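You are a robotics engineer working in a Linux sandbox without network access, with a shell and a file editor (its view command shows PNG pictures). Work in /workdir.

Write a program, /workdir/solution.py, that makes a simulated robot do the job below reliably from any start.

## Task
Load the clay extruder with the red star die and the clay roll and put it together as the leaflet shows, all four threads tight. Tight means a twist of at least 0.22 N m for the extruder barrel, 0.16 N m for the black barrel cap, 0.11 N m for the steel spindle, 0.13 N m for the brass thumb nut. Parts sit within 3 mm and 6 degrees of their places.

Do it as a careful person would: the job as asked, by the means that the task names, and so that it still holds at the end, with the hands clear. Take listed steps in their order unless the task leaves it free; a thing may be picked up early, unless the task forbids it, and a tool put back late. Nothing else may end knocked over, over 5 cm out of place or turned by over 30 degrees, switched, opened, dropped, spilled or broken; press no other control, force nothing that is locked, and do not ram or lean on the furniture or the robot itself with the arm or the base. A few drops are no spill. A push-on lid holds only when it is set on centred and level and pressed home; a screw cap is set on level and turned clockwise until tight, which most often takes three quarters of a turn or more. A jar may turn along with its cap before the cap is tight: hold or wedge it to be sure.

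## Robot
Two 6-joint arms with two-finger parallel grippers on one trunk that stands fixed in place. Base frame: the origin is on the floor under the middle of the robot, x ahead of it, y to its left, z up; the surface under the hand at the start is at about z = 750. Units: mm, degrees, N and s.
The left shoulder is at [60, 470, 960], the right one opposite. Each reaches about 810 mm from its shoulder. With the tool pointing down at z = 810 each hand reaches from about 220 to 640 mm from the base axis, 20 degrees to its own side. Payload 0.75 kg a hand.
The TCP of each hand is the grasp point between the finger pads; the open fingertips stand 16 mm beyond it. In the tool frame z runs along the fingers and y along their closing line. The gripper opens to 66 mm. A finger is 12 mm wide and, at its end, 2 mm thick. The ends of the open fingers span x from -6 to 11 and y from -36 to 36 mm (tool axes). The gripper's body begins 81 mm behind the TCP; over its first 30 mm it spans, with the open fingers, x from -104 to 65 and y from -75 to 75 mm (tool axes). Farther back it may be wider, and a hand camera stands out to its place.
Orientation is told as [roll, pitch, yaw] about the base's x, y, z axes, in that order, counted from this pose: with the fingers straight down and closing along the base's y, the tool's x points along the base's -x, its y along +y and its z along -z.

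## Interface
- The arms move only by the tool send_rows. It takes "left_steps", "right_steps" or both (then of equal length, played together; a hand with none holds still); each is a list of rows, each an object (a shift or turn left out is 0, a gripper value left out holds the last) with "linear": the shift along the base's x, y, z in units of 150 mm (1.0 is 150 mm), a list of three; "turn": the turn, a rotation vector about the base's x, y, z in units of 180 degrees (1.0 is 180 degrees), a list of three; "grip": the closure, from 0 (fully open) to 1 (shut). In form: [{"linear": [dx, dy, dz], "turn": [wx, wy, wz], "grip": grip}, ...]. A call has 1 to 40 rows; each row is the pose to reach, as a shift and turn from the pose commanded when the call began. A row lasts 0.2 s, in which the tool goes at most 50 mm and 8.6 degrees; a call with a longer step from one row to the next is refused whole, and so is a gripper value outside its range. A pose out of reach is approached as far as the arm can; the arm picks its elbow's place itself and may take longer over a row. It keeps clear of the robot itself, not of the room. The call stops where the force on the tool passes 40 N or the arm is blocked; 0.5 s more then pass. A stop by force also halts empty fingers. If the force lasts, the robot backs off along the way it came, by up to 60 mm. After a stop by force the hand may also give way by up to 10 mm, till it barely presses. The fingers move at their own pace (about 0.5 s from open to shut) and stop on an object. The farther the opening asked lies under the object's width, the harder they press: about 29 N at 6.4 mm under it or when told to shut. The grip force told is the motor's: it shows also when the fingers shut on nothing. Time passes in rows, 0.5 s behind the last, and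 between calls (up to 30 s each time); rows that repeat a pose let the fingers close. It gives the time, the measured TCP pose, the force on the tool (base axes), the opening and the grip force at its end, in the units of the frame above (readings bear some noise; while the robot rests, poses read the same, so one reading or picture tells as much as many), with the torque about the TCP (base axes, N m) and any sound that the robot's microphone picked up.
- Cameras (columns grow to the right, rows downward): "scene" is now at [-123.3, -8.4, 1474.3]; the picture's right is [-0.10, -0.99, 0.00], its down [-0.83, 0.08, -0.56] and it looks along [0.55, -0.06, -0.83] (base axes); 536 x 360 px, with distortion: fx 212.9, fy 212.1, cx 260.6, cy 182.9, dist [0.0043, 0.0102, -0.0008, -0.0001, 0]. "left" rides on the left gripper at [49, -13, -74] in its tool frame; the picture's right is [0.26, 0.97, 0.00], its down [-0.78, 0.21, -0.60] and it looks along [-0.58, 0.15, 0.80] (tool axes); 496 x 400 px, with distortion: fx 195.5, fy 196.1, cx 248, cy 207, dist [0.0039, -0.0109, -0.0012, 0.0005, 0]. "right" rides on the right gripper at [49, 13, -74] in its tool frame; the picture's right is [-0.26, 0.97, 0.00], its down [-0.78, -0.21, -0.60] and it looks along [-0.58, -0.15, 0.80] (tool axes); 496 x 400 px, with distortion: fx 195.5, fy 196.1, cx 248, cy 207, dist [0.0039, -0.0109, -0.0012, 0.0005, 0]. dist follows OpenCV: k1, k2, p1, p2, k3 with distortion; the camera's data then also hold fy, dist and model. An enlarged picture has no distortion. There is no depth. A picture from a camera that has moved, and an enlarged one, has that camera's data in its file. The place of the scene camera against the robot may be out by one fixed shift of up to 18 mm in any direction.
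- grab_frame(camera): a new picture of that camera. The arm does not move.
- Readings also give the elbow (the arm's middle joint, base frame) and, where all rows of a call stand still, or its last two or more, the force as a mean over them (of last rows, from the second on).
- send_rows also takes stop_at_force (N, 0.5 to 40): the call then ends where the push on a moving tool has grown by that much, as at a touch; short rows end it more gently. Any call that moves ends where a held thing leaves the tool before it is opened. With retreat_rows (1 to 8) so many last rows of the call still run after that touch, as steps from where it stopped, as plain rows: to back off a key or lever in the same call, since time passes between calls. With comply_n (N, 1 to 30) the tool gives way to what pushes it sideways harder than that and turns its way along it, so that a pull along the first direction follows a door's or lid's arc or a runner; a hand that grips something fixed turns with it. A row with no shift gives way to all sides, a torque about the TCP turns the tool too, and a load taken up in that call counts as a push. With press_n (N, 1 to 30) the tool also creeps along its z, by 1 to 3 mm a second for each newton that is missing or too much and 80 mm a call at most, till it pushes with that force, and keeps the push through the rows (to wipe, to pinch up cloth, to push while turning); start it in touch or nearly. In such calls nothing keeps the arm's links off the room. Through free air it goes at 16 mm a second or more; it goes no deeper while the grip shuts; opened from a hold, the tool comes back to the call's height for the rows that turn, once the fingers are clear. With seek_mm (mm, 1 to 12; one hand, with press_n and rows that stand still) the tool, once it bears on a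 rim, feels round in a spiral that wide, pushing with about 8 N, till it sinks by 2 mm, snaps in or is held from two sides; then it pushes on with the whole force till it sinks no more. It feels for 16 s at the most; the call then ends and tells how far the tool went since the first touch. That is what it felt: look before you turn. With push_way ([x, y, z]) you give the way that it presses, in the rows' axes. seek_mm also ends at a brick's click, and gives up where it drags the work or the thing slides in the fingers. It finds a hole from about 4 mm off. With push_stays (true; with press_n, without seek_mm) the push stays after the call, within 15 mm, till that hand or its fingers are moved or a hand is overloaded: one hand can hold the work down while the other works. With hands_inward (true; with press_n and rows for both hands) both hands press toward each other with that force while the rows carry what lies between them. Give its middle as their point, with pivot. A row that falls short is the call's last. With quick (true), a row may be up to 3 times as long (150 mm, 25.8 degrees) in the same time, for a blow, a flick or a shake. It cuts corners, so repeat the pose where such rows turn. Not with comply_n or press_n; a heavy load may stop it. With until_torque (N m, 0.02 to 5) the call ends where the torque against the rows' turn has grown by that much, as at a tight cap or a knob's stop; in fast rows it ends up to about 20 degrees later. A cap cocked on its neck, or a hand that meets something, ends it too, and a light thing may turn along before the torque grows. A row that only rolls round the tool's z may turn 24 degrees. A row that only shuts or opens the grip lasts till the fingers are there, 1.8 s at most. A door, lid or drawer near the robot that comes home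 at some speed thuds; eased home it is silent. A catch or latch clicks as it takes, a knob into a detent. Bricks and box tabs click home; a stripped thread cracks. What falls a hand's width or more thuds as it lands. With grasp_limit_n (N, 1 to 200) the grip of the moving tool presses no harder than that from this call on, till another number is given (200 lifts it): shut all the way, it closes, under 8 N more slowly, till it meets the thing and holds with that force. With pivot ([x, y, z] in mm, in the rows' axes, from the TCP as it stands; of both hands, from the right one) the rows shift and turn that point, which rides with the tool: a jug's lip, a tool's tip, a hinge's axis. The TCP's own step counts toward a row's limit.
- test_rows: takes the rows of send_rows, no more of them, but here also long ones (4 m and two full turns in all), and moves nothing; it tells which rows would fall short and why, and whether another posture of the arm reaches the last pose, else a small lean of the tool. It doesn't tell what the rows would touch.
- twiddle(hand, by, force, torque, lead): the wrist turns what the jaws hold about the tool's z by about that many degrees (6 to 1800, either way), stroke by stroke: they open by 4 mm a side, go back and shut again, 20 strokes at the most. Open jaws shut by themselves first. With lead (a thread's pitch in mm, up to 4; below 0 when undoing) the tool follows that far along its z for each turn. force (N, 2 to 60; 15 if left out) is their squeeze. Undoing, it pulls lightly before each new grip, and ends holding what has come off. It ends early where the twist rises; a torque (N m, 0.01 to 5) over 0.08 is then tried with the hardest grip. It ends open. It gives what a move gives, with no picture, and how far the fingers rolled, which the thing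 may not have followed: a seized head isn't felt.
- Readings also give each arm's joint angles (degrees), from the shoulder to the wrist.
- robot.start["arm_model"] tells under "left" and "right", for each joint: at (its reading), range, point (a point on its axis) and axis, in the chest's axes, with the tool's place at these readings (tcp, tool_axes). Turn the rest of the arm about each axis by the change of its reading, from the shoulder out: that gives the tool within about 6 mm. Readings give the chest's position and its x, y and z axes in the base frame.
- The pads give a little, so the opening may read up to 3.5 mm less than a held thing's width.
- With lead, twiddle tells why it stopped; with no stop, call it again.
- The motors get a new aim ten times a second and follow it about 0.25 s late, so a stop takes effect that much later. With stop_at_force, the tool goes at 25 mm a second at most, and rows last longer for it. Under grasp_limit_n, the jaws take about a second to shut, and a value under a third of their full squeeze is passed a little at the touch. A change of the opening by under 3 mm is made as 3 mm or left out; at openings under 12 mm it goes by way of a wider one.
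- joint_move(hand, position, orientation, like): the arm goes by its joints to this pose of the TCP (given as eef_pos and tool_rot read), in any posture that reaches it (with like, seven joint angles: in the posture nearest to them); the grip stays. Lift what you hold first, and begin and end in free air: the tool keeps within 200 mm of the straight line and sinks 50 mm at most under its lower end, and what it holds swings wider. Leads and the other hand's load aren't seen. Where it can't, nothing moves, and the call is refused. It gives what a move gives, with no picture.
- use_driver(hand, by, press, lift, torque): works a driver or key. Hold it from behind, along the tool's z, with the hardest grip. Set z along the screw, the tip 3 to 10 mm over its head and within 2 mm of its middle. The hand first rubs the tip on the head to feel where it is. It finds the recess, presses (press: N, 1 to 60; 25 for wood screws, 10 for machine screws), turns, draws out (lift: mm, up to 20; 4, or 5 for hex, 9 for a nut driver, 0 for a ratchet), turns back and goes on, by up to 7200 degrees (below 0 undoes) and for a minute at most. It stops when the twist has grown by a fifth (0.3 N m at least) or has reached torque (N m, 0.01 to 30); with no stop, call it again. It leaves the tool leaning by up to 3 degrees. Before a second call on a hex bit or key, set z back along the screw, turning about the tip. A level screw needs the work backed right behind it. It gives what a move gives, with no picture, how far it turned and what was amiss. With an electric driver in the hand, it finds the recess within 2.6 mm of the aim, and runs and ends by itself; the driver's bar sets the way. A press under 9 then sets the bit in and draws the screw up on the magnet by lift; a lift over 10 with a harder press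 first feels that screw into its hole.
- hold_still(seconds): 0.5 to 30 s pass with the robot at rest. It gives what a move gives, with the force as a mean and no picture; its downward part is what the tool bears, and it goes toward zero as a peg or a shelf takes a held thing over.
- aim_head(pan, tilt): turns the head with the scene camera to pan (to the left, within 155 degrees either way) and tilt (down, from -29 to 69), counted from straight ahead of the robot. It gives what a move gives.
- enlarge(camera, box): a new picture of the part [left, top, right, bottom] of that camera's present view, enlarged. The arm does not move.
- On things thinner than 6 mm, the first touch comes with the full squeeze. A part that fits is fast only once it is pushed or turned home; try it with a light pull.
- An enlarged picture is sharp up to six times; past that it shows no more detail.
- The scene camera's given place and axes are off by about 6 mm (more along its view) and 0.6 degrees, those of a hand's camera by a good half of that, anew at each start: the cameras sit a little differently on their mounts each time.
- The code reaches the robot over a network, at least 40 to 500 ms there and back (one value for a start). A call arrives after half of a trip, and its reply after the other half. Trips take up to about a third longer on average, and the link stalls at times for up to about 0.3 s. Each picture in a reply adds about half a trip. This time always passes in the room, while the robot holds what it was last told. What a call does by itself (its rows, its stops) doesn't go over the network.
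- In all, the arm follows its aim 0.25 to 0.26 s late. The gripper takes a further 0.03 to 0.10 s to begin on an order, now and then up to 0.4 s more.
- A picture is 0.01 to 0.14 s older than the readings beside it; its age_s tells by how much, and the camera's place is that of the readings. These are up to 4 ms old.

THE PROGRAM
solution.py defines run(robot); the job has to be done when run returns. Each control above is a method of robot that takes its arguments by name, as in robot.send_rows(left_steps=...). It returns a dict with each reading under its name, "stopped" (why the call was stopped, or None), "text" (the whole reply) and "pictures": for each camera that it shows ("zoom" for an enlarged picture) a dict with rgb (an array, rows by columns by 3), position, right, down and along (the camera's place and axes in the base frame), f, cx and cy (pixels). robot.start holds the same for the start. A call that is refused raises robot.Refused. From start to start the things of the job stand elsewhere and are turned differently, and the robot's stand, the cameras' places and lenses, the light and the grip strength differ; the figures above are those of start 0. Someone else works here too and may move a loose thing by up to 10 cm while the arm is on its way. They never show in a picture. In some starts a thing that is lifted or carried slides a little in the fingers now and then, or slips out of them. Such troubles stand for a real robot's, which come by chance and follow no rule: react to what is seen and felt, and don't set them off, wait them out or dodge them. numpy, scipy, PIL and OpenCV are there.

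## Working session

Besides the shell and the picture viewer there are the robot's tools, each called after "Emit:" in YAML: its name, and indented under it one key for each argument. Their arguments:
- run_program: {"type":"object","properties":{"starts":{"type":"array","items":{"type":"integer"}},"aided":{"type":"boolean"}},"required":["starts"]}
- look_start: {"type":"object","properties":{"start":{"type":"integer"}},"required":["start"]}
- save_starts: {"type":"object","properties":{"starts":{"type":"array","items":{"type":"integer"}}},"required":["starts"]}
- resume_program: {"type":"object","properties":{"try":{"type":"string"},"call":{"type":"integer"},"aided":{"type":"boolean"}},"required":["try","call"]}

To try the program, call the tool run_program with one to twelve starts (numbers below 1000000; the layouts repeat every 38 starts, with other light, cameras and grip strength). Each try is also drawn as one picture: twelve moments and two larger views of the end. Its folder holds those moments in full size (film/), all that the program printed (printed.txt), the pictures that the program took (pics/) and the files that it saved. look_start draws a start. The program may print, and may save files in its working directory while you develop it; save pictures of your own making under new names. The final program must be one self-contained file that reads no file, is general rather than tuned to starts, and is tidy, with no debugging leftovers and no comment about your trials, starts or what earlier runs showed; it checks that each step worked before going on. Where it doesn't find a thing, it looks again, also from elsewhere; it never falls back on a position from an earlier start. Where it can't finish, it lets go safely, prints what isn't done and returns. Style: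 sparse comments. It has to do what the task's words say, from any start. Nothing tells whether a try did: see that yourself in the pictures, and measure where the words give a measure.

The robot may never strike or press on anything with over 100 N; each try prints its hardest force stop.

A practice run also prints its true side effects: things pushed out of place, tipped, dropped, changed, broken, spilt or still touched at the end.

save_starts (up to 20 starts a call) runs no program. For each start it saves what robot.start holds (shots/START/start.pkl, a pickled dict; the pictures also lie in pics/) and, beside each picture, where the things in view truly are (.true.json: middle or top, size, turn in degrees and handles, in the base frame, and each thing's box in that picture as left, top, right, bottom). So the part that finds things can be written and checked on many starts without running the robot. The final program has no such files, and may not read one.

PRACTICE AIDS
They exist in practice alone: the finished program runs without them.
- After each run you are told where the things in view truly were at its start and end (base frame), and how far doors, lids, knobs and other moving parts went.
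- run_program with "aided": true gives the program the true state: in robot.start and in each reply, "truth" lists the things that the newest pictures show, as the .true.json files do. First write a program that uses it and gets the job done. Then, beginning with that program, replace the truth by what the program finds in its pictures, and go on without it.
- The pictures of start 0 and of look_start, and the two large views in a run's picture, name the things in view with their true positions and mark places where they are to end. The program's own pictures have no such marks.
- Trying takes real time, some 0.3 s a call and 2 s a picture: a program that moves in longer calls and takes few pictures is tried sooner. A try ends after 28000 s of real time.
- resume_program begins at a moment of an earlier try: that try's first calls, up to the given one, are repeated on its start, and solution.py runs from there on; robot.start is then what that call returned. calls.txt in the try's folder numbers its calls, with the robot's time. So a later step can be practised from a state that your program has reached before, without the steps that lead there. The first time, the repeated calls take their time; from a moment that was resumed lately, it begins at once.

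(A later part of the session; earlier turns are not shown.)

```bash
cd /workdir; ls -la dev dev/src; wc -l dev/src/*.py dev/*.py
```

```text
dev:
total 160
drwxr-xr-x 3 agent agent  4096 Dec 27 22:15 .
drwxr-xr-x 7 agent agent  4096 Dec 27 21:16 ..
-rw-r--r-- 1 agent agent  1175 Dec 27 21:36 an4.py
-rw-r--r-- 1 agent agent  2445 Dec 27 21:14 base0.py
-rw-r--r-- 1 agent agent   277 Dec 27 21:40 build.py
-rw-r--r-- 1 agent agent   989 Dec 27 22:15 det.py
-rw-r--r-- 1 agent agent  1108 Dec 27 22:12 ds.py
-rw-r--r-- 1 agent agent   310 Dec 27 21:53 dv.py
-rw-r--r-- 1 agent agent  4524 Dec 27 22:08 exp.py
-rw-r--r-- 1 agent agent  2130 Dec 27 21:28 fit0.py
-rw-r--r-- 1 agent agent  2355 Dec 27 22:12 hooks.py
-rw-r--r-- 1 agent agent   987 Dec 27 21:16 kin.py
-rwxr-xr-x 1 agent agent   195 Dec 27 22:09 last.sh
-rw-r--r-- 1 agent agent 43515 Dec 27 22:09 lib.py
-rw-r--r-- 1 agent agent  5656 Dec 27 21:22 loc0.py
-rw-r--r-- 1 agent agent  2131 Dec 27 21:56 meas.py
-rw-r--r-- 1 agent agent   842 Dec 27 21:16 mont.py
-rw-r--r-- 1 agent agent  1015 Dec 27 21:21 ortho0.py
drwxr-xr-x 2 agent agent  4096 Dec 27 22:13 src
-rw-r--r-- 1 agent agent  1069 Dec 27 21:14 t1.py
-rw-r--r-- 1 agent agent  1493 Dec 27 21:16 t2.py
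-rw-r--r-- 1 agent agent  1597 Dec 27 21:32 t3.py
-rw-r--r-- 1 agent agent   811 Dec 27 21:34 t4.py
-rw-r--r-- 1 agent agent  1769 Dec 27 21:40 t5.py
-rw-r--r-- 1 agent agent   732 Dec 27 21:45 t6.py
-rw-r--r-- 1 agent agent  2137 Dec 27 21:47 t7.py
-rw-r--r-- 1 agent agent   321 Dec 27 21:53 t8.py
-rw-r--r-- 1 agent agent  1276 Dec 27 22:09 t9.py

dev/src:
total 72
drwxr-xr-x 2 agent agent  4096 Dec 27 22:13 .
drwxr-xr-x 3 agent agent  4096 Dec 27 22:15 ..
-rw-r--r-- 1 agent agent  4585 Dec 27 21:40 00_core.py
-rw-r--r-- 1 agent agent 11918 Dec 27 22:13 10_robot.py
-rw-r--r-- 1 agent agent  8867 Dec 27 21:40 20_board.py
-rw-r--r-- 1 agent agent 11066 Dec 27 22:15 30_shapes.py
-rw-r--r-- 1 agent agent  3836 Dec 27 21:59 40_parts.py
-rw-r--r-- 1 agent agent  6559 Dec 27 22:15 50_room.py
-rw-r--r-- 1 agent agent  7534 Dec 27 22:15 60_survey.py
   142 dev/src/00_core.py
   284 dev/src/10_robot.py
   176 dev/src/20_board.py
   220 dev/src/30_shapes.py
    62 dev/src/40_parts.py
   128 dev/src/50_room.py
   133 dev/src/60_survey.py
    22 dev/an4.py
    47 dev/base0.py
     6 dev/build.py
    14 dev/det.py
    17 dev/ds.py
     5 dev/dv.py
    61 dev/exp.py
    43 dev/fit0.py
    43 dev/hooks.py
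    23 dev/kin.py
   949 dev/lib.py
   101 dev/loc0.py
    33 dev/meas.py
    15 dev/mont.py
    17 dev/ortho0.py
    26 dev/t1.py
    30 dev/t2.py
    31 dev/t3.py
    17 dev/t4.py
    26 dev/t5.py
    14 dev/t6.py
    27 dev/t7.py
     7 dev/t8.py
    13 dev/t9.py
  2732 total
```

```bash
cd /workdir/dev; cat src/00_core.py src/10_robot.py
```

```text
"""Loads and assembles the clay extruder. Lengths are in mm, angles in degrees."""
import itertools

import cv2
import numpy as np
from scipy.ndimage import gaussian_filter1d
from scipy.optimize import least_squares
from scipy.spatial import ConvexHull
from scipy.spatial.transform import Rotation

TABLE_Z, BOARD_Z = 750.0, 760.0
BOARD_HALF = np.array([160.0, 400.0])
UP = np.array([0.0, 0.0, 1.0])


class Trouble(Exception):
    """A step did not work."""


# ---------------------------------------------------------------- geometry

def pose(at=(0, 0, 0), turn=(0, 0, 0)):
    T = np.eye(4)
    T[:3, :3] = cv2.Rodrigues(np.radians(np.array(turn, float)))[0]
    T[:3, 3] = at
    return T


def shift(x=0.0, y=0.0, z=0.0):
    return pose((x, y, z))


def spin(axis, angle):
    """Turn about the x (0), y (1) or z (2) axis; the angle may be an array."""
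    a = np.radians(angle)
    T = np.zeros(np.shape(a) + (4, 4))
    i, j = (axis + 1) % 3, (axis + 2) % 3
    T[..., 3, 3] = T[..., axis, axis] = 1
    T[..., i, i] = T[..., j, j] = np.cos(a)
    T[..., j, i] = np.sin(a)
    T[..., i, j] = -np.sin(a)
    return T


def inv(T):
    return np.linalg.inv(T)


def carry(T, points):
    return np.asarray(points, float) @ T[:3, :3].T + T[:3, 3]


def turn_between(A, B):
    return Rotation.from_matrix(B[:3, :3] @ A[:3, :3].T).as_rotvec(degrees=True)


def nudged(T, by=(0, 0, 0), turn=(0, 0, 0), about=None):
    """T turned about a point (its own origin by default) and shifted, in base axes."""
    about = T[:3, 3] if about is None else np.asarray(about, float)
    return pose(about + by, turn) @ pose(-about) @ T


def norm(v):
    return np.linalg.norm(v, axis=-1)


def unit(v):
    return v / np.maximum(norm(v), 1e-9)[..., None]


def wrap(angle, period=360.0):
    return (angle + period / 2) % period - period / 2


def angle_between(a, b):
    return np.degrees(np.arccos(np.clip(np.sum(unit(a) * unit(b), -1), -1, 1)))


def turn_onto(a, b):
    return unit(np.cross(a, b)) * angle_between(a, b)


def heading(v):
    return np.degrees(np.arctan2(v[1], v[0]))


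# ---------------------------------------------------------------- arm kinematics

TOOL_DOWN = spin(1, 180.0)
UPPER, CRANK, FOREARM, HAND = 300.0, 60.0, 300.0, 199.6
JOINT_LOW = np.array([-175.0, -104, 2, -175, -105, -175])
JOINT_HIGH = np.array([175.0, 70, 178, 175, 126, 175])


def shoulder(side):
    return np.array([60.0, 470.0 * side, 960.0])


def links(side, q):
    """Frames at the shoulder, elbow, wrist and TCP."""
    q = np.moveaxis(np.asarray(q, float), -1, 0)
    upper = pose(shoulder(side)) @ spin(2, -side * q[0]) @ spin(1, q[1])
    elbow = upper @ shift(CRANK, 0, UPPER) @ spin(1, q[2])
    wrist = elbow @ shift(z=FOREARM) @ spin(2, -side * q[3]) @ spin(1, q[4])
    return upper, elbow, wrist, wrist @ spin(2, -side * q[5]) @ shift(z=HAND)


def forward(side, q):
    return links(side, q)[3]


def inverse(side, T):
    """Both wrist postures for each pose, shape (..., 2, 6); NaN where out of reach."""
    d = T[..., :3, 3] - HAND * T[..., :3, 2] - shoulder(side)
    upper, crank = np.hypot(CRANK, UPPER), np.degrees(np.arctan2(CRANK, UPPER))
    cos = (norm(d) ** 2 - upper ** 2 - FOREARM ** 2) / (2 * upper * FOREARM)
    bend = np.arccos(np.clip(cos, -1, 1))
    swing = np.degrees(np.arctan2(d[..., 1], d[..., 0]))
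    lean = np.degrees(np.arctan2(norm(d[..., :2]), d[..., 2])
                      - np.arctan2(FOREARM * np.sin(bend), upper + FOREARM * np.cos(bend)))
    bend = np.degrees(bend)
    M = spin(1, -lean - bend) @ spin(2, -swing) @ T
    roll = np.degrees(np.arctan2(M[..., 1, 2], M[..., 0, 2]))
    pitch = np.degrees(np.arccos(np.clip(M[..., 2, 2], -1, 1)))
    twist = np.degrees(np.arctan2(M[..., 2, 1], -M[..., 2, 0]))
    q = np.stack([np.stack([-side * swing, lean - crank, bend + crank, wrap(-side * roll + flip),
                            sign * pitch, wrap(-side * twist + flip)], -1)
                  for sign, flip in ((1, 0), (-1, 180))], -2)
    return np.where((np.abs(cos) <= 1)[..., None, None], q, np.nan)


def nearest_posture(side, T, near):
    both = near + wrap(inverse(side, T) - near)
    return both[np.argmin(np.abs(both - near).sum(-1))]


def droop(side, q):
    """How far the joints give under the arm's own weight."""
    _, elbow, wrist, tool = links(side, q)
    out = unit((wrist[:3, 3] - shoulder(side)) * [1, 1, 0])
    e, w, t = ((T[:3, 3] - shoulder(side)) @ out for T in (elbow, wrist, tool @ shift(z=-120)))
    return np.array([0, 1.33 * (e + t) + 0.7 * w, 0.66 * (w - e) + 1.25 * (t - e), 0, 0, 0]) / 1000


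# ---------------------------------------------------------------- robot

class Link:
    """Passes calls to the robot and keeps the newest readings."""

    def __init__(self, robot):
        self.robot = robot
        self.state = dict(robot.start)

    def call(self, name, **arguments):
        try:
            reply = getattr(self.robot, name)(**arguments)
        except self.robot.Refused as refusal:
            raise Trouble(f"{name} was refused: {refusal}") from refusal
        self.state.update(reply)
        return reply

    def shoot(self, camera, box=None):
        if box is None:
            return self.call("grab_frame", camera=camera)["pictures"][camera]
        return self.call("enlarge", camera=camera, box=[int(v) for v in box])["pictures"]["zoom"]


class View:
    """A picture with its lens and its place."""

    def __init__(self, shot, owner=None):
        self.rgb = np.ascontiguousarray(shot["rgb"][..., :3])
        self.size = np.array(self.rgb.shape[1::-1])
        self.focal = np.array([shot["f"], shot.get("fy", shot["f"])], float)
        self.centre = np.array([shot["cx"], shot["cy"]], float)
        self.dist = shot.get("dist")
        u, _, v = np.linalg.svd(np.stack([shot["right"], shot["down"], shot["along"]], 1))
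        self.told = pose(shot["position"])
        self.told[:3, :3] = u @ v
        self.pose = self.told if owner is None else owner.true_camera(self.told)
        self.owner = owner

    @property
    def eye(self):
        return self.pose[:3, 3]

    def project(self, points):
        d = (np.asarray(points, float) - self.eye) @ self.pose[:3, :3]
        xy = d[..., :2] / np.maximum(d[..., 2:], 1e-3)
        if self.dist is not None:
            k1, k2, p1, p2, k3 = self.dist
            x, y = np.moveaxis(np.clip(xy, -3, 3), -1, 0)
            r = x * x + y * y
            gain = r * (k1 + r * (k2 + r * k3))
            bent = np.stack([x * gain + 2 * p1 * x * y + p2 * (r + 2 * x * x),
                             y * gain + 2 * p2 * x * y + p1 * (r + 2 * y * y)], -1)
            xy = xy + bent * (r < 4)[..., None]
        return xy * self.focal + self.centre

    def ray(self, uv):
        """The way that a pixel looks, leaving distortion aside."""
        return self.pose[:3, :3] @ np.r_[(uv - self.centre) / self.focal, 1]

    def margin(self, uv):
        return np.minimum(uv, self.size - 1 - uv).min(-1)

    def sample(self, uv, image=None):
        grid = np.clip(uv, -9, 9999).astype(np.float32)
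        image = self.rgb if image is None else image
        return cv2.remap(image, grid[..., 0], grid[..., 1], cv2.INTER_LINEAR, borderMode=cv2.BORDER_REPLICATE)


class Camera:
    """Wide and enlarged pictures of one camera."""

    def __init__(self, link, name):
        self.link, self.name = link, name
        self.lens = View(link.robot.start["pictures"][name])

    def wide(self):
        view = View(self.link.shoot(self.name), self)
        self.lens = view
        return view

    def close_up(self, points, most=6.0):
        """An enlarged picture that takes in these points, or None if they are out of view."""
        self.lens.pose = self.camera_now()
        uv, size = self.lens.project(points), self.lens.size
        low, high = np.clip(uv.min(0), 0, size), np.clip(uv.max(0), 0, size)
        if (high - low).min() < 2:
            return None
        half = size / 2 * np.clip(((high - low) / size).max(), 1 / most, 0.8)
        middle = np.clip((low + high) / 2, half, size - half)
        return View(self.link.shoot(self.name, np.r_[middle - half, middle + half]), self)


class Head(Camera):
    def __init__(self, link):
        super().__init__(link, "scene")
        self.correction = np.eye(4)

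    def true_camera(self, told):
        return self.correction @ told

    def camera_now(self):
        return self.true_camera(self.lens.told)


class Arm(Camera):
    """One arm with its camera. Poses and joint angles are true ones: the readings plus fitted errors."""

    LEAST_STEP = np.array([0.04, 0.04, 0.05, 0.03, 0.03, 0.1])
    ERROR_SPREAD = np.array([2, 1, 1, 4, 4, 4, 0.4, 0.4, 0.4, 4, 4, 4, 12, 12, 5, 0.8])
    OPEN = 66.0

    def __init__(self, link, name):
        super().__init__(link, name)
        self.side = 1 if name == "left" else -1
        self.mount = inv(self.told_pose()) @ self.lens.told
        self.errors = np.zeros(16)
        self.sightings = []
        self.friction = np.array([0.28, 0.28, 0.25, 0.08, 0.1, 0.2])
        self.slack = np.zeros(6)
        self.aim = self.told_pose()
        self.held = None

    def reading(self, what):
        return np.array(self.link.state[f"{self.name}_{what}"], float)

    def told_pose(self):
        T = pose(self.reading("eef_pos"))
        T[:3, :3] = Rotation.from_euler("xyz", self.reading("tool_rot"), degrees=True).as_matrix()
        return T @ TOOL_DOWN

    def told_joints(self, told=None):
        told = self.told_pose() if told is None else told
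        near = np.delete(self.reading("joint angles"), 2)
        q = nearest_posture(self.side, told, near)
        return near if np.isnan(q).any() else q

    @property
    def joints(self):
        return self.told_joints() + self.errors[:6]

    @property
    def tool(self):
        return self.tool_at(self.joints)

    @property
    def width(self):
        return float(self.reading("gripper_width"))

    def base(self, errors=None):
        errors = self.errors if errors is None else errors
        return nudged(np.eye(4), errors[12:15], (0, 0, errors[15]), about=shoulder(self.side))

    def tool_at(self, q):
        return self.base() @ forward(self.side, q)

    def postures(self, T):
        return inverse(self.side, inv(self.base()) @ T)

    def posture_near(self, T, near):
        return nearest_posture(self.side, inv(self.base()) @ T, near)

    def camera_at(self, told_joints, errors):
        tool = self.base(errors) @ forward(self.side, told_joints + errors[:6])
        return tool @ nudged(self.mount, errors[9:12], errors[6:9])

    def true_camera(self, told):
        return self.camera_at(self.told_joints(told @ inv(self.mount)), self.errors)

    def camera_now(self):
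        return self.camera_at(self.told_joints(), self.errors)

    def learn(self, view, seen, weight):
        """Fits joint offsets, camera mount and base shift to the places where the camera found itself."""
        self.sightings.append((self.told_joints(view.told @ inv(self.mount)), seen, weight))
        joints, places, weights = (np.array(column) for column in zip(*self.sightings))

        def misfit(errors):
            T = self.camera_at(joints, errors)
            turn = Rotation.from_matrix(places[:, :3, :3] @ T[:, :3, :3].transpose(0, 2, 1))
            gap = np.c_[turn.as_rotvec(degrees=True), places[:, :3, 3] - T[:, :3, 3]]
            return np.r_[np.einsum("nij,nj->ni", weights, gap).ravel(), errors / self.ERROR_SPREAD]

        self.errors = least_squares(misfit, self.errors, loss="soft_l1", f_scale=2.0).x
        view.pose = self.true_camera(view.told)

    def aim_for(self, told, slack):
        sag = droop(self.side, told)
        return forward(self.side, told - sag + (self.friction + 0.37 * np.abs(sag)) * slack)

    def send(self, rows, **options):
        return self.link.call("send_rows", **{f"{self.name}_steps": rows}, **options)

    def strain(self):
        """How far each joint's command lies from where the unloaded joint would rest."""
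        told = self.told_joints()
        return nearest_posture(self.side, self.aim, told) - told + droop(self.side, told)

    def follow(self, path, afresh=False, **options):
        """Plays joint waypoints, leading each joint by its friction. Afresh, it drops any strain built up."""
        start = at = self.told_joints()
        origin, slack, rows = self.aim if afresh else self.aim_for(start, self.slack), self.slack, []
        for q in np.array(path) - self.errors[:6]:
            moves = np.abs(q - at) > self.LEAST_STEP
            slack, at = np.where(moves, np.sign(q - at), slack), np.where(moves, q, at)
            T = self.aim_for(at, slack)
            rows.append({"linear": list((T[:3, 3] - origin[:3, 3]) / 150),
                         "turn": list(turn_between(origin, T) / 180)})
        reply = self.send(rows, **options)
        self.aim = nudged(self.aim, T[:3, 3] - origin[:3, 3], turn_between(origin, T))
        if reply["stopped"]:
            self.aim = self.told_pose()
        elif not (afresh or options):
            turned_back = (slack * self.slack < 0) & (np.abs(at - start) > 0.7)
            short = np.clip((at - self.told_joints()) * slack, -0.4, 0.4)
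            self.friction[:3] = np.clip(self.friction + 0.15 * short * turned_back, 0.1, 0.5)[:3]
        self.slack = np.zeros(6) if reply["stopped"] else slack
        return reply

    def line_path(self, T, q, step, about=None):
        """Joint waypoints that carry a point of the tool straight to where pose T puts it."""
        here = self.tool_at(q)
        about = np.zeros(3) if about is None else about
        start = carry(here, about)
        gap, turn = carry(T, about) - start, turn_between(here, T)
        count = int(np.ceil(max(norm(gap) / step, norm(turn) / 5, 1)))
        path = []
        for part in np.arange(1, count + 1) / count:
            q = self.posture_near(nudged(here, gap * part, turn * part, start), q)
            if np.isnan(q).any():
                raise Trouble(f"the {self.name} arm cannot reach that far")
            path.append(q)
        return path

    def line(self, T, step=20.0, **options):
        path = self.line_path(T, self.joints, step)
        for first in range(0, len(path), 36):
            reply = self.follow(path[first:first + 36], **options)
            if reply["stopped"]:
                break
        return reply

    def settle(self, T, within=0.6, tip=(0, 0, 0), loose=None):
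        """Brings a point of the tool to its place; along `loose` the place matters less."""
        scale = np.eye(3) if loose is None else np.eye(3) - 0.8 * np.outer(loose, loose)
        for _ in range(6):
            q = self.joints

            def gap(joints):
                now = self.tool_at(joints)
                return np.r_[scale @ (carry(T, tip) - carry(now, tip)), 0.7 * turn_between(now, T)]

            left = gap(q)
            if norm(left) < within:
                break
            J = np.array([left - gap(q + 0.1 * d) for d in np.eye(6)]).T / 0.1
            for free in ([3, 4, 5], [0, 3, 4, 5], [0, 2, 3, 4, 5], [0, 1, 2, 3, 4, 5]):
                A = J[:, free]
                step = np.zeros(6)
                step[free] = np.linalg.solve(A.T @ A + 0.01 * np.eye(len(free)), A.T @ left)
                if norm(left - J @ step) < 0.7 * within:
                    break
            count = int(np.ceil(max(norm(left[:3]) / 15, norm(left[3:]) / 3)))
            path = [q + step * k / count for k in range(1, count + 1)]
            self.follow(path + path[-1:])
        return norm(scale @ (carry(T, tip) - carry(self.tool, tip)))

    def swing(self, q):
        """Goes to a posture by the joints."""
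        start, told = self.told_joints(), q - self.errors[:6]
        slack = np.where(np.abs(told - start) > 0.5, np.sign(told - start), 0)
        T = self.aim_for(told, slack) @ TOOL_DOWN
        reply = self.link.call(
            "joint_move", hand=self.name, position=list(T[:3, 3]), like=list(np.insert(told, 2, 0.0)),
            orientation=list(Rotation.from_matrix(T[:3, :3]).as_euler("xyz", degrees=True)))
        self.slack, self.aim = slack, self.told_pose() if reply["stopped"] else T @ TOOL_DOWN
        return reply

    def grip(self, width, **options):
        return self.send([{"grip": float(np.clip(1 - width / self.OPEN, 0, 1))}] * 2, **options)

    def rest(self, seconds=0.5):
        return self.link.call("hold_still", seconds=seconds)
```

```bash
cd /workdir/dev; cat src/20_board.py src/30_shapes.py
```

```text
# ---------------------------------------------------------------- the board as a map

def tones(rgb):
    """Log brightness of green, and the log ratios red/green and green/blue."""
    log = np.log(rgb.astype(np.float32) + 8)
    return log[..., 1], log[..., 0] - log[..., 1], log[..., 1] - log[..., 2]


def woody(rgb):
    light, red, yellow = tones(cv2.GaussianBlur(rgb, (0, 0), 0.8))
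    return ((light > 3.8) & (red > 0.07) & (red < 0.5) & (yellow > 0.12) & (yellow < 0.75)
            & (red < 1.1 * yellow + 0.05) & (red > 0.3 * yellow))


def erode(mask, size):
    return cv2.erode(mask.astype(np.uint8), np.ones((size, size), np.uint8)) > 0


def masked_blur(image, mask, sigma):
    mask = mask.astype(np.float32)
    return cv2.GaussianBlur(image * mask, (0, 0), sigma) / np.maximum(cv2.GaussianBlur(mask, (0, 0), sigma), 1e-3)


def grain(image, mask, sigma):
    """Band-passed texture of even contrast."""
    band = masked_blur(image, mask, sigma) - masked_blur(image, mask, 3 * sigma)
    weight = cv2.blur(mask.astype(np.float32), (31, 31))
    power = cv2.blur(band * band * mask, (31, 31)) / np.maximum(weight, 1e-3)
    return band / (np.sqrt(np.maximum(power, 0)) + 0.003)


def plane_grid(half, step, z):
    x, y = np.meshgrid(np.arange(-half[0], half[0] + 1e-6, step), np.arange(-half[1], half[1] + 1e-6, step),
                       indexing="ij")
    return np.stack([x, y, np.full_like(x, z)], -1)


class Board:
    """Finds the board, fixes the scene camera by its edges and keeps a top view of its grain."""

    CELL = 1.25

    def __init__(self, head):
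        self.frame = self.find(head.wide())
        corners = np.array(list(itertools.product((-130, 130), (-130, 130), (0,))), float) * [1, 1.1, 1]
        self.tiles = [head.close_up(carry(self.frame, corners + [x, y, 0]))
                      for x in (-95, 95) for y in (-330, -110, 110, 330)]
        self.tiles = [tile for tile in self.tiles if tile is not None]
        self.fit_edges(head)
        local = plane_grid(BOARD_HALF + 50, self.CELL, 0.0)
        self.grid = carry(self.frame, local)
        self.top = np.zeros(local.shape, np.uint8)
        best = np.zeros(local.shape[:2])
        for tile in self.tiles:
            uv = tile.project(self.grid)
            better = tile.margin(uv) > best
            self.top[better], best[better] = tile.sample(uv)[better], tile.margin(uv)[better]
        self.bare = erode(woody(self.top) & (np.abs(local[..., :2]) < BOARD_HALF).all(-1), 3)
        self.colour = np.median(self.top[self.bare], 0)

    @staticmethod
    def find(view):
        best = (0.0, None)
        for yaw in np.arange(-20, 20.1, 1.0):
            frame = pose((480, 0, BOARD_Z), (0, 0, yaw))
            grid = carry(frame, plane_grid((380, 720), 4.0, 0.0))
            uv = view.project(grid)
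            wood = (woody(view.sample(uv)) & (view.margin(uv) > 0)).astype(np.float32)
            inner, outer = (cv2.blur(wood, size, borderType=cv2.BORDER_CONSTANT) for size in ((201, 81), (211, 91)))
            score = 2 * inner - outer * 211 * 91 / (201 * 81)
            if score.max() > best[0]:
                best = (score.max(), pose(grid[np.unravel_index(score.argmax(), score.shape)], (0, 0, yaw)))
        if best[0] < 0.45:
            raise Trouble("the board is not to be seen")
        return best[1]

    def fit_edges(self, head):
        along = np.linspace(-0.97, 0.97, 100)
        local, outward = [], []
        for axis, sign in itertools.product((0, 1), (-1, 1)):
            normal = sign * np.eye(3)[axis]
            local += [normal * BOARD_HALF[axis] + np.eye(3)[1 - axis] * BOARD_HALF[1 - axis] * t for t in along]
            outward += [normal] * len(along)
        points, outward = carry(self.frame, local), np.array(outward) @ self.frame[:3, :3].T
        for reach in (25.0, 6.0, 2.0):
            offsets = np.arange(-reach - 2, reach + 2, 0.2)
            found = []
            for tile in self.tiles:
                uv = tile.project(points[:, None] + outward[:, None] * offsets[:, None])
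                seen = (tile.margin(uv) > 2).all(1)
                if seen.any():
                    rgb = tile.sample(uv[seen], tile.rgb.astype(np.float32))
                    fall = -gaussian_filter1d(rgb[..., 0] - 0.5 * rgb[..., 2], 2.5, axis=1, order=1)
                    offset = offsets[fall[:, 6:-6].argmax(1) + 6]
                    found.append(np.c_[points[seen] + outward[seen] * offset[:, None], points[seen], outward[seen]])
            found = np.concatenate(found)
            eye = self.tiles[0].eye

            def misfit(x):
                rays = (found[:, :3] - eye) @ pose(turn=x[:3])[:3, :3].T
                hits = eye + x[3:] + rays * (BOARD_Z - eye[2] - x[5]) / rays[:, 2:]
                return np.r_[np.sum((hits - found[:, 3:6]) * found[:, 6:], 1), x * 0.002]

            fit = least_squares(misfit, np.zeros(6), loss="cauchy", f_scale=reach / 10)
            head.correction = nudged(head.correction, fit.x[3:], fit.x[:3], about=eye)
            for tile in self.tiles:
                tile.pose = head.true_camera(tile.told)
        if np.median(np.abs(fit.fun)) > 0.6:
            raise Trouble("the board's edges do not fit")

    def ground_steps(self, field, points, mask, eye, cell):
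        """How the field's values at the ground points change as the camera turns and shifts."""
        slope = np.stack([g[mask] / cell for g in np.gradient(field)], 1) @ self.frame[:2, :2].T
        rays = points[mask] - eye
        slope = np.c_[slope, -np.sum(slope * rays[:, :2], 1) / rays[:, 2]]
        return np.c_[np.cross(rays, slope) * np.pi / 180, slope]

    def pull_by_colour(self, view):
        points = self.grid[::3, ::3]
        wanted = tones(cv2.GaussianBlur(self.top, (0, 0), 1.5)[::3, ::3])[1:]
        lit = erode(cv2.GaussianBlur(view.rgb, (0, 0), 1).max(2) > 75, 5).astype(np.uint8)
        for sigma in (8, 8, 6, 6, 4, 4, 3, 3, 2, 2, 2):
            uv = view.project(points)
            mask = (view.margin(uv) > 2) & (view.sample(uv, lit) > 0)
            mask &= norm(points - view.eye) < 3 * (view.eye[2] - BOARD_Z)
            if mask.sum() < 300:
                return
            J, r = [], []
            for seen, known in zip(tones(view.sample(uv))[1:], wanted):
                seen, known = masked_blur(seen, mask, sigma), masked_blur(known, mask, sigma)
                J.append(self.ground_steps((seen + known) / 2, points, mask, view.eye, 3 * self.CELL))
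                r.append((seen - known)[mask] - np.median((seen - known)[mask]))
            J, r = np.concatenate(J), np.concatenate(r)
            weighted = J / (1 + (r / 0.06) ** 2)[:, None]
            H = weighted.T @ J
            H += np.diag([0, 0, 0, 1, 1, 1]) * 0.3 * np.trace(H[3:, 3:]) + 1e-9 * np.eye(6)
            x = np.linalg.solve(H, weighted.T @ r)
            view.pose = nudged(view.pose, x[3:], x[:3])

    def locate(self, view, rough):
        """Where a hand camera is, by the board's grain: (pose, weight matrix), or None."""
        guess = view.pose
        if rough:
            self.pull_by_colour(view)
        light = np.log(view.rgb.astype(np.float32).sum(2) + 10)
        known_light = np.log(self.top.astype(np.float32).sum(2) + 10)
        wood = erode(woody(view.rgb), 5).astype(np.uint8)
        near = norm(self.grid - view.eye) < min(450, 3.5 * (view.eye[2] - BOARD_Z))
        match, H = 0.0, None
        if near.sum() > 4000:
            rows, columns = (slice(index.min(), index.max() + 1) for index in np.nonzero(near))
            points = self.grid[rows, columns]
            for sigma, rounds in ((2.2, 7 if rough else 3), (1.1, 6)):
                uv = view.project(points)
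                mask = (view.margin(uv) > 3) & (view.sample(uv, wood) > 0) & (self.bare & near)[rows, columns]
                core = erode(mask, 5)
                if core.sum() < 3000:
                    match = 0.0
                    break
                known = grain(known_light[rows, columns], mask, sigma)
                for _ in range(rounds):
                    seen = grain(view.sample(view.project(points), light), mask, sigma)
                    J = self.ground_steps((seen + known) / 2, points, core, view.eye, self.CELL)
                    r = (seen - known)[core]
                    weighted = J / (1 + (r / 0.6) ** 2)[:, None]
                    H = weighted.T @ J + 1e-6 * np.eye(6)
                    x = 1.5 * np.linalg.solve(H, weighted.T @ r)
                    view.pose = nudged(view.pose, x[3:], x[:3])
                match = np.corrcoef(seen[core], known[core])[0, 1]
        found, view.pose = view.pose, guess
        if not match > 0.6:
            return None
        spread = 12 * np.linalg.inv(H) + np.diag([0.04, 0.04, 0.04, 0.15, 0.15, 0.15]) ** 2
        return found, np.linalg.cholesky(np.linalg.inv(spread)).T


# ---------------------------------------------------------------- shapes and their edges in pictures

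def circle(radius, z, count=None, x=0.0):
    count = count or int(np.clip(radius * 2.4, 16, 48))
    a = np.linspace(0, 2 * np.pi, count, endpoint=False)
    return np.c_[x + radius * np.cos(a), radius * np.sin(a), np.full(count, z), -np.sin(a), np.cos(a), 0 * a]


def segment(a, b, step=4.0):
    a, b = np.array(a, float), np.array(b, float)
    count = int(np.clip(norm(b - a) / step, 3, 16))
    return np.c_[a + np.outer((np.arange(count) + 0.5) / count, b - a), np.tile(unit(b - a), (count, 1))]


def rectangle(x0, x1, y0, y1, z):
    corners = [(x0, y0, z), (x1, y0, z), (x1, y1, z), (x0, y1, z)]
    return np.concatenate([segment(corners[k - 1], corners[k]) for k in range(4)])


class Solid:
    """A union of convex pieces, each given by its corner points."""

    def __init__(self, pieces):
        self.pieces = [np.array(piece, float) for piece in pieces]
        planes = [np.unique(ConvexHull(piece).equations.round(5), axis=0) for piece in self.pieces]
        self.starts = np.cumsum([0] + [len(p) for p in planes[:-1]])
        self.planes = np.concatenate(planes)
        self.corners = np.concatenate(self.pieces)
        self.middle = (self.corners.min(0) + self.corners.max(0)) / 2
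        self.radius = norm(self.corners - self.middle).max()

    def gap(self, points):
        """A lower bound of each point's distance; negative inside."""
        heights = points @ self.planes[:, :3].T + self.planes[:, 3]
        return np.maximum.reduceat(heights, self.starts, axis=-1).min(-1)

    def hides(self, points, eye, grow=-0.15):
        near, far = (p @ self.planes[:, :3].T + self.planes[:, 3] - grow for p in (points, eye))
        cut = near / np.where(near == far, 1e-9, near - far)
        enter = np.maximum.reduceat(np.where(near > 0, np.where(far > 0, 2, cut), 0), self.starts, axis=-1)
        leave = np.minimum.reduceat(np.where(far > 0, cut, 1), self.starts, axis=-1)
        return (enter < leave).any(-1)


def drum_corners(radius, low, high, x=0.0):
    return np.r_[circle(radius, low, 20, x), circle(radius, high, 20, x)][:, :3]


def block_corners(*limits):
    return np.array(list(itertools.product(limits[:2], limits[2:4], limits[4:])), float)


class Shape(Solid):
    """Drums (radius, low, high, x) and blocks (x0, x1, y0, y1, z0, z1), with further edges drawn on them."""

    def __init__(self, drums=(), blocks=(), marks=(), rims=True):
        self.drums = [tuple(drum) + (0.0,) * (4 - len(drum)) for drum in drums]
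        super().__init__([drum_corners(*drum) for drum in self.drums] + [block_corners(*b) for b in blocks])
        edges = list(marks)
        for radius, low, high, x in self.drums if rims else ():
            edges += [circle(radius, low, x=x), circle(radius, high, x=x)]
        for x0, x1, y0, y1, z0, z1 in blocks if rims else ():
            edges += [rectangle(x0, x1, y0, y1, z0), rectangle(x0, x1, y0, y1, z1)]
            edges += [segment((x, y, z0), (x, y, z1)) for x in (x0, x1) for y in (y0, y1)]
        self.edges = np.concatenate(edges)
        self.skin = self.spread_points(0.8)

    def spread_points(self, inset, step=4.0):
        """Points just under the surface."""
        low, high = self.corners.min(0), self.corners.max(0)
        step = max(step, self.radius / 11)
        axes = [np.linspace(a + inset, b - inset, int((b - a) / step) + 2) for a, b in zip(low, high)]
        points = np.stack(np.meshgrid(*axes), -1).reshape(-1, 3)
        gap = self.gap(points)
        return points[(gap < -inset / 2) & (gap > -step)]

    def outline(self, eye):
        """The edge points that can be seen from there, with their directions."""
        edges = [self.edges]
        for radius, low, high, x in self.drums:
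            d = eye[:2] - [x, 0]
            if norm(d) > radius + 1:
                for a in np.arctan2(d[1], d[0]) + np.array([-1, 1]) * np.arccos(radius / norm(d)):
                    foot = [x + radius * np.cos(a), radius * np.sin(a)]
                    edges.append(segment(foot + [low], foot + [high], 2.5))
        edges = np.concatenate(edges)
        return edges[~self.hides(edges[:, :3], eye)]


def in_sight(view, points, screens):
    """Which points are in the picture and not behind one of the screens, each a solid and its pose."""
    free = (view.margin(view.project(points)) > 3) & ((points - view.eye) @ view.pose[:3, 2] > 5)
    for solid, T in screens:
        if free.any():
            back = inv(T)
            free[free] = ~solid.hides(carry(back, points[free]), carry(back, view.eye), grow=0.8)
    return free


def drawn(shape, T, view, screens=()):
    """Visible edge points in the shape's frame, their pixels, and the edges' normals in the picture."""
    edges = shape.outline(carry(inv(T), view.eye))
    edges = edges[in_sight(view, carry(T, edges[:, :3]), screens)]
    uv = view.project(carry(T, edges[:, :3]))
    along = unit(view.project(carry(T, edges[:, :3] + 0.1 * edges[:, 3:])) - uv)
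    return edges[:, :3], uv, along[:, ::-1] * [1, -1]


def pixels_per_mm(view, point):
    return view.focal[0] / max((point - view.eye) @ view.pose[:3, 2], 10)


def shading(view):
    """Brightness and colour channels in which a step of 1 is a clear edge."""
    if not hasattr(view, "shading"):
        log = np.log(cv2.GaussianBlur(view.rgb.astype(np.float32), (0, 0), 0.7) + 25)
        view.shading = np.dstack([5 * log.mean(2), 9 * (log[..., 0] - log[..., 1]), 7 * (log[..., 1] - log[..., 2])])
    return view.shading


def nearest_edges(view, uv, normals, reach):
    """Offset along each normal to the likeliest edge, and that edge's strength between 0 and 1."""
    offsets = np.arange(-np.ceil(reach) - 5, np.ceil(reach) + 5.1, 0.5)
    line = uv[:, None] + normals[:, None] * offsets[:, None]
    aside = 1.5 * normals[:, None, ::-1] * [1, -1]
    profile = sum(view.sample(line + k * aside, shading(view)) for k in (-1, 0, 1)) / 3
    sharp, soft = (gaussian_filter1d(profile, s, axis=1, order=1, mode="nearest") for s in (1.4, 7.0))
    step = norm(sharp - 0.7 * soft) * 9
    middle, before, after = step[:, 1:-1], step[:, :-2], step[:, 2:]
    strength = middle / (middle + 0.5) * ((middle >= before) & (middle >= after)) * (np.abs(offsets[1:-1]) <= reach)
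    best = (strength * np.exp(-0.7 * (offsets[1:-1] / reach) ** 2)).argmax(1)
    b, m, a, s = (v[np.arange(len(uv)), best] for v in (before, middle, after, strength))
    return offsets[1:-1][best] + 0.25 * np.clip((b - a) / np.minimum(b - 2 * m + a, -1e-6), -1, 1), s


def fit_shape(shape, T, sights, spread, reaches=(2.0, 1.2, 0.7, 0.4), prior=None):
    """Fits a pose to edges. Sights are (view, screens); spread holds the prior's turns and shifts.

    Returns the pose and the share of the visible edges that the pictures bear out."""
    prior = T if prior is None else prior
    support = 0.0
    for reach in reaches:
        found = []
        for view, screens in sights:
            points, uv, normals = drawn(shape, T, view, screens)
            if len(points) > 5:
                scale = pixels_per_mm(view, carry(T, shape.middle))
                offset, strength = nearest_edges(view, uv, normals, max(reach * scale, 1.5))
                found.append((view, points, normals, np.sum(uv * normals, 1) + offset, strength,
                              max(reach * scale / 3, 0.5)))
        if not found:
            return T, 0.0
        for _ in range(4):
            centre = carry(T, shape.middle)
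            H = np.diag(1 / np.square(spread))
            g = H @ np.r_[turn_between(T, prior), carry(prior, shape.middle) - centre]
            hits = []
            for view, points, normals, target, strength, noise in found:
                world = carry(T, points)
                uv = view.project(world)
                slope = np.stack([np.sum((view.project(world + 0.1 * d) - uv) * normals, 1) for d in np.eye(3)], 1) * 10
                J, r = np.c_[np.cross(world - centre, slope) * np.pi / 180, slope], target - np.sum(uv * normals, 1)
                weighted = J * (strength / (1 + (r / noise) ** 2) ** 2 / (2 * noise) ** 2)[:, None]
                H, g = H + weighted.T @ J, g + weighted.T @ r
                hits.append(np.minimum(1.6 * strength, 1) * (np.abs(r) < 2.2 * noise))
            x = np.linalg.solve(H, g)
            T, support = nudged(T, x[3:], x[:3], centre), np.concatenate(hits).mean()
    return T, support


def pooled(field, stride, pad):
    size = (stride + 1) | 1
    field = cv2.GaussianBlur(cv2.dilate(field, np.ones((size, size), np.uint8)), (0, 0), 0.4 * stride)
    return np.pad(field[::stride, ::stride], pad)


def edge_fields(view):
    """Edge strength in eight directions."""
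    if not hasattr(view, "fields"):
        sharp = 0.6 * (shading(view) - 0.7 * cv2.GaussianBlur(shading(view), (0, 0), 3.5))
        gx, gy = cv2.Sobel(sharp, -1, 1, 0), cv2.Sobel(sharp, -1, 0, 1)
        xx, xy, yy = ((a * b).sum(2) for a, b in ((gx, gx), (gx, gy), (gy, gy)))
        step, angle = np.sqrt(xx + yy), np.arctan2(2 * xy, xx - yy)
        strength = step ** 2 / (step ** 2 + 0.16) * (step > 0.75 * cv2.dilate(step, np.ones((5, 5), np.uint8)))
        view.fields = [(strength * np.maximum(np.cos(angle - k * np.pi / 4), 0) ** 3).astype(np.float32)
                       for k in range(8)]
    return view.fields


def search(shape, poses, view, screens, span, step, paint=None, across=UP):
    """Slides each pose's outline over the picture. Gives (score, pose moved square to `across`), best first."""
    scale = pixels_per_mm(view, carry(poses[0], shape.middle))
    stride = max(int(round(step * scale)), 1)
    cells = int(span * scale / stride) + 1
    fields = [pooled(field, stride, cells + 1) for field in edge_fields(view)]
    fields = [field - 0.7 * cv2.blur(field, (13, 13)) for field in fields]
    if paint is not None:
        fields.append(np.pad(cv2.blur(paint, (stride, stride))[::stride, ::stride], cells + 1))
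    windows = np.lib.stride_tricks.sliding_window_view(np.array(fields), (2 * cells + 1,) * 2, axis=(1, 2))

    def mean(layers, uv):
        column, row = np.round(uv / stride).astype(int).T + 1
        return windows[layers, row, column].mean(0)

    found = []
    for T in poses:
        _, uv, normals = drawn(shape, T, view, screens)
        if len(uv) < 12:
            continue
        score = mean(np.round(np.arctan2(normals[:, 1], normals[:, 0]) * 8 / np.pi).astype(int) % 8, uv)
        if paint is not None:
            skin = carry(T, shape.skin[::len(shape.skin) // 90 + 1])
            score = score + 0.4 * mean(8, np.clip(view.project(skin), 0, view.size - 1))
        moved = (np.array(np.unravel_index(score.argmax(), score.shape))[::-1] - cells) * stride
        middle = carry(T, shape.middle)
        ray = view.ray(view.project(middle) + moved)
        found.append((score.max(), pose(view.eye + ray * ((middle - view.eye) @ across) / (ray @ across) - middle) @ T))
    return sorted(found, key=lambda pair: -pair[0])
```

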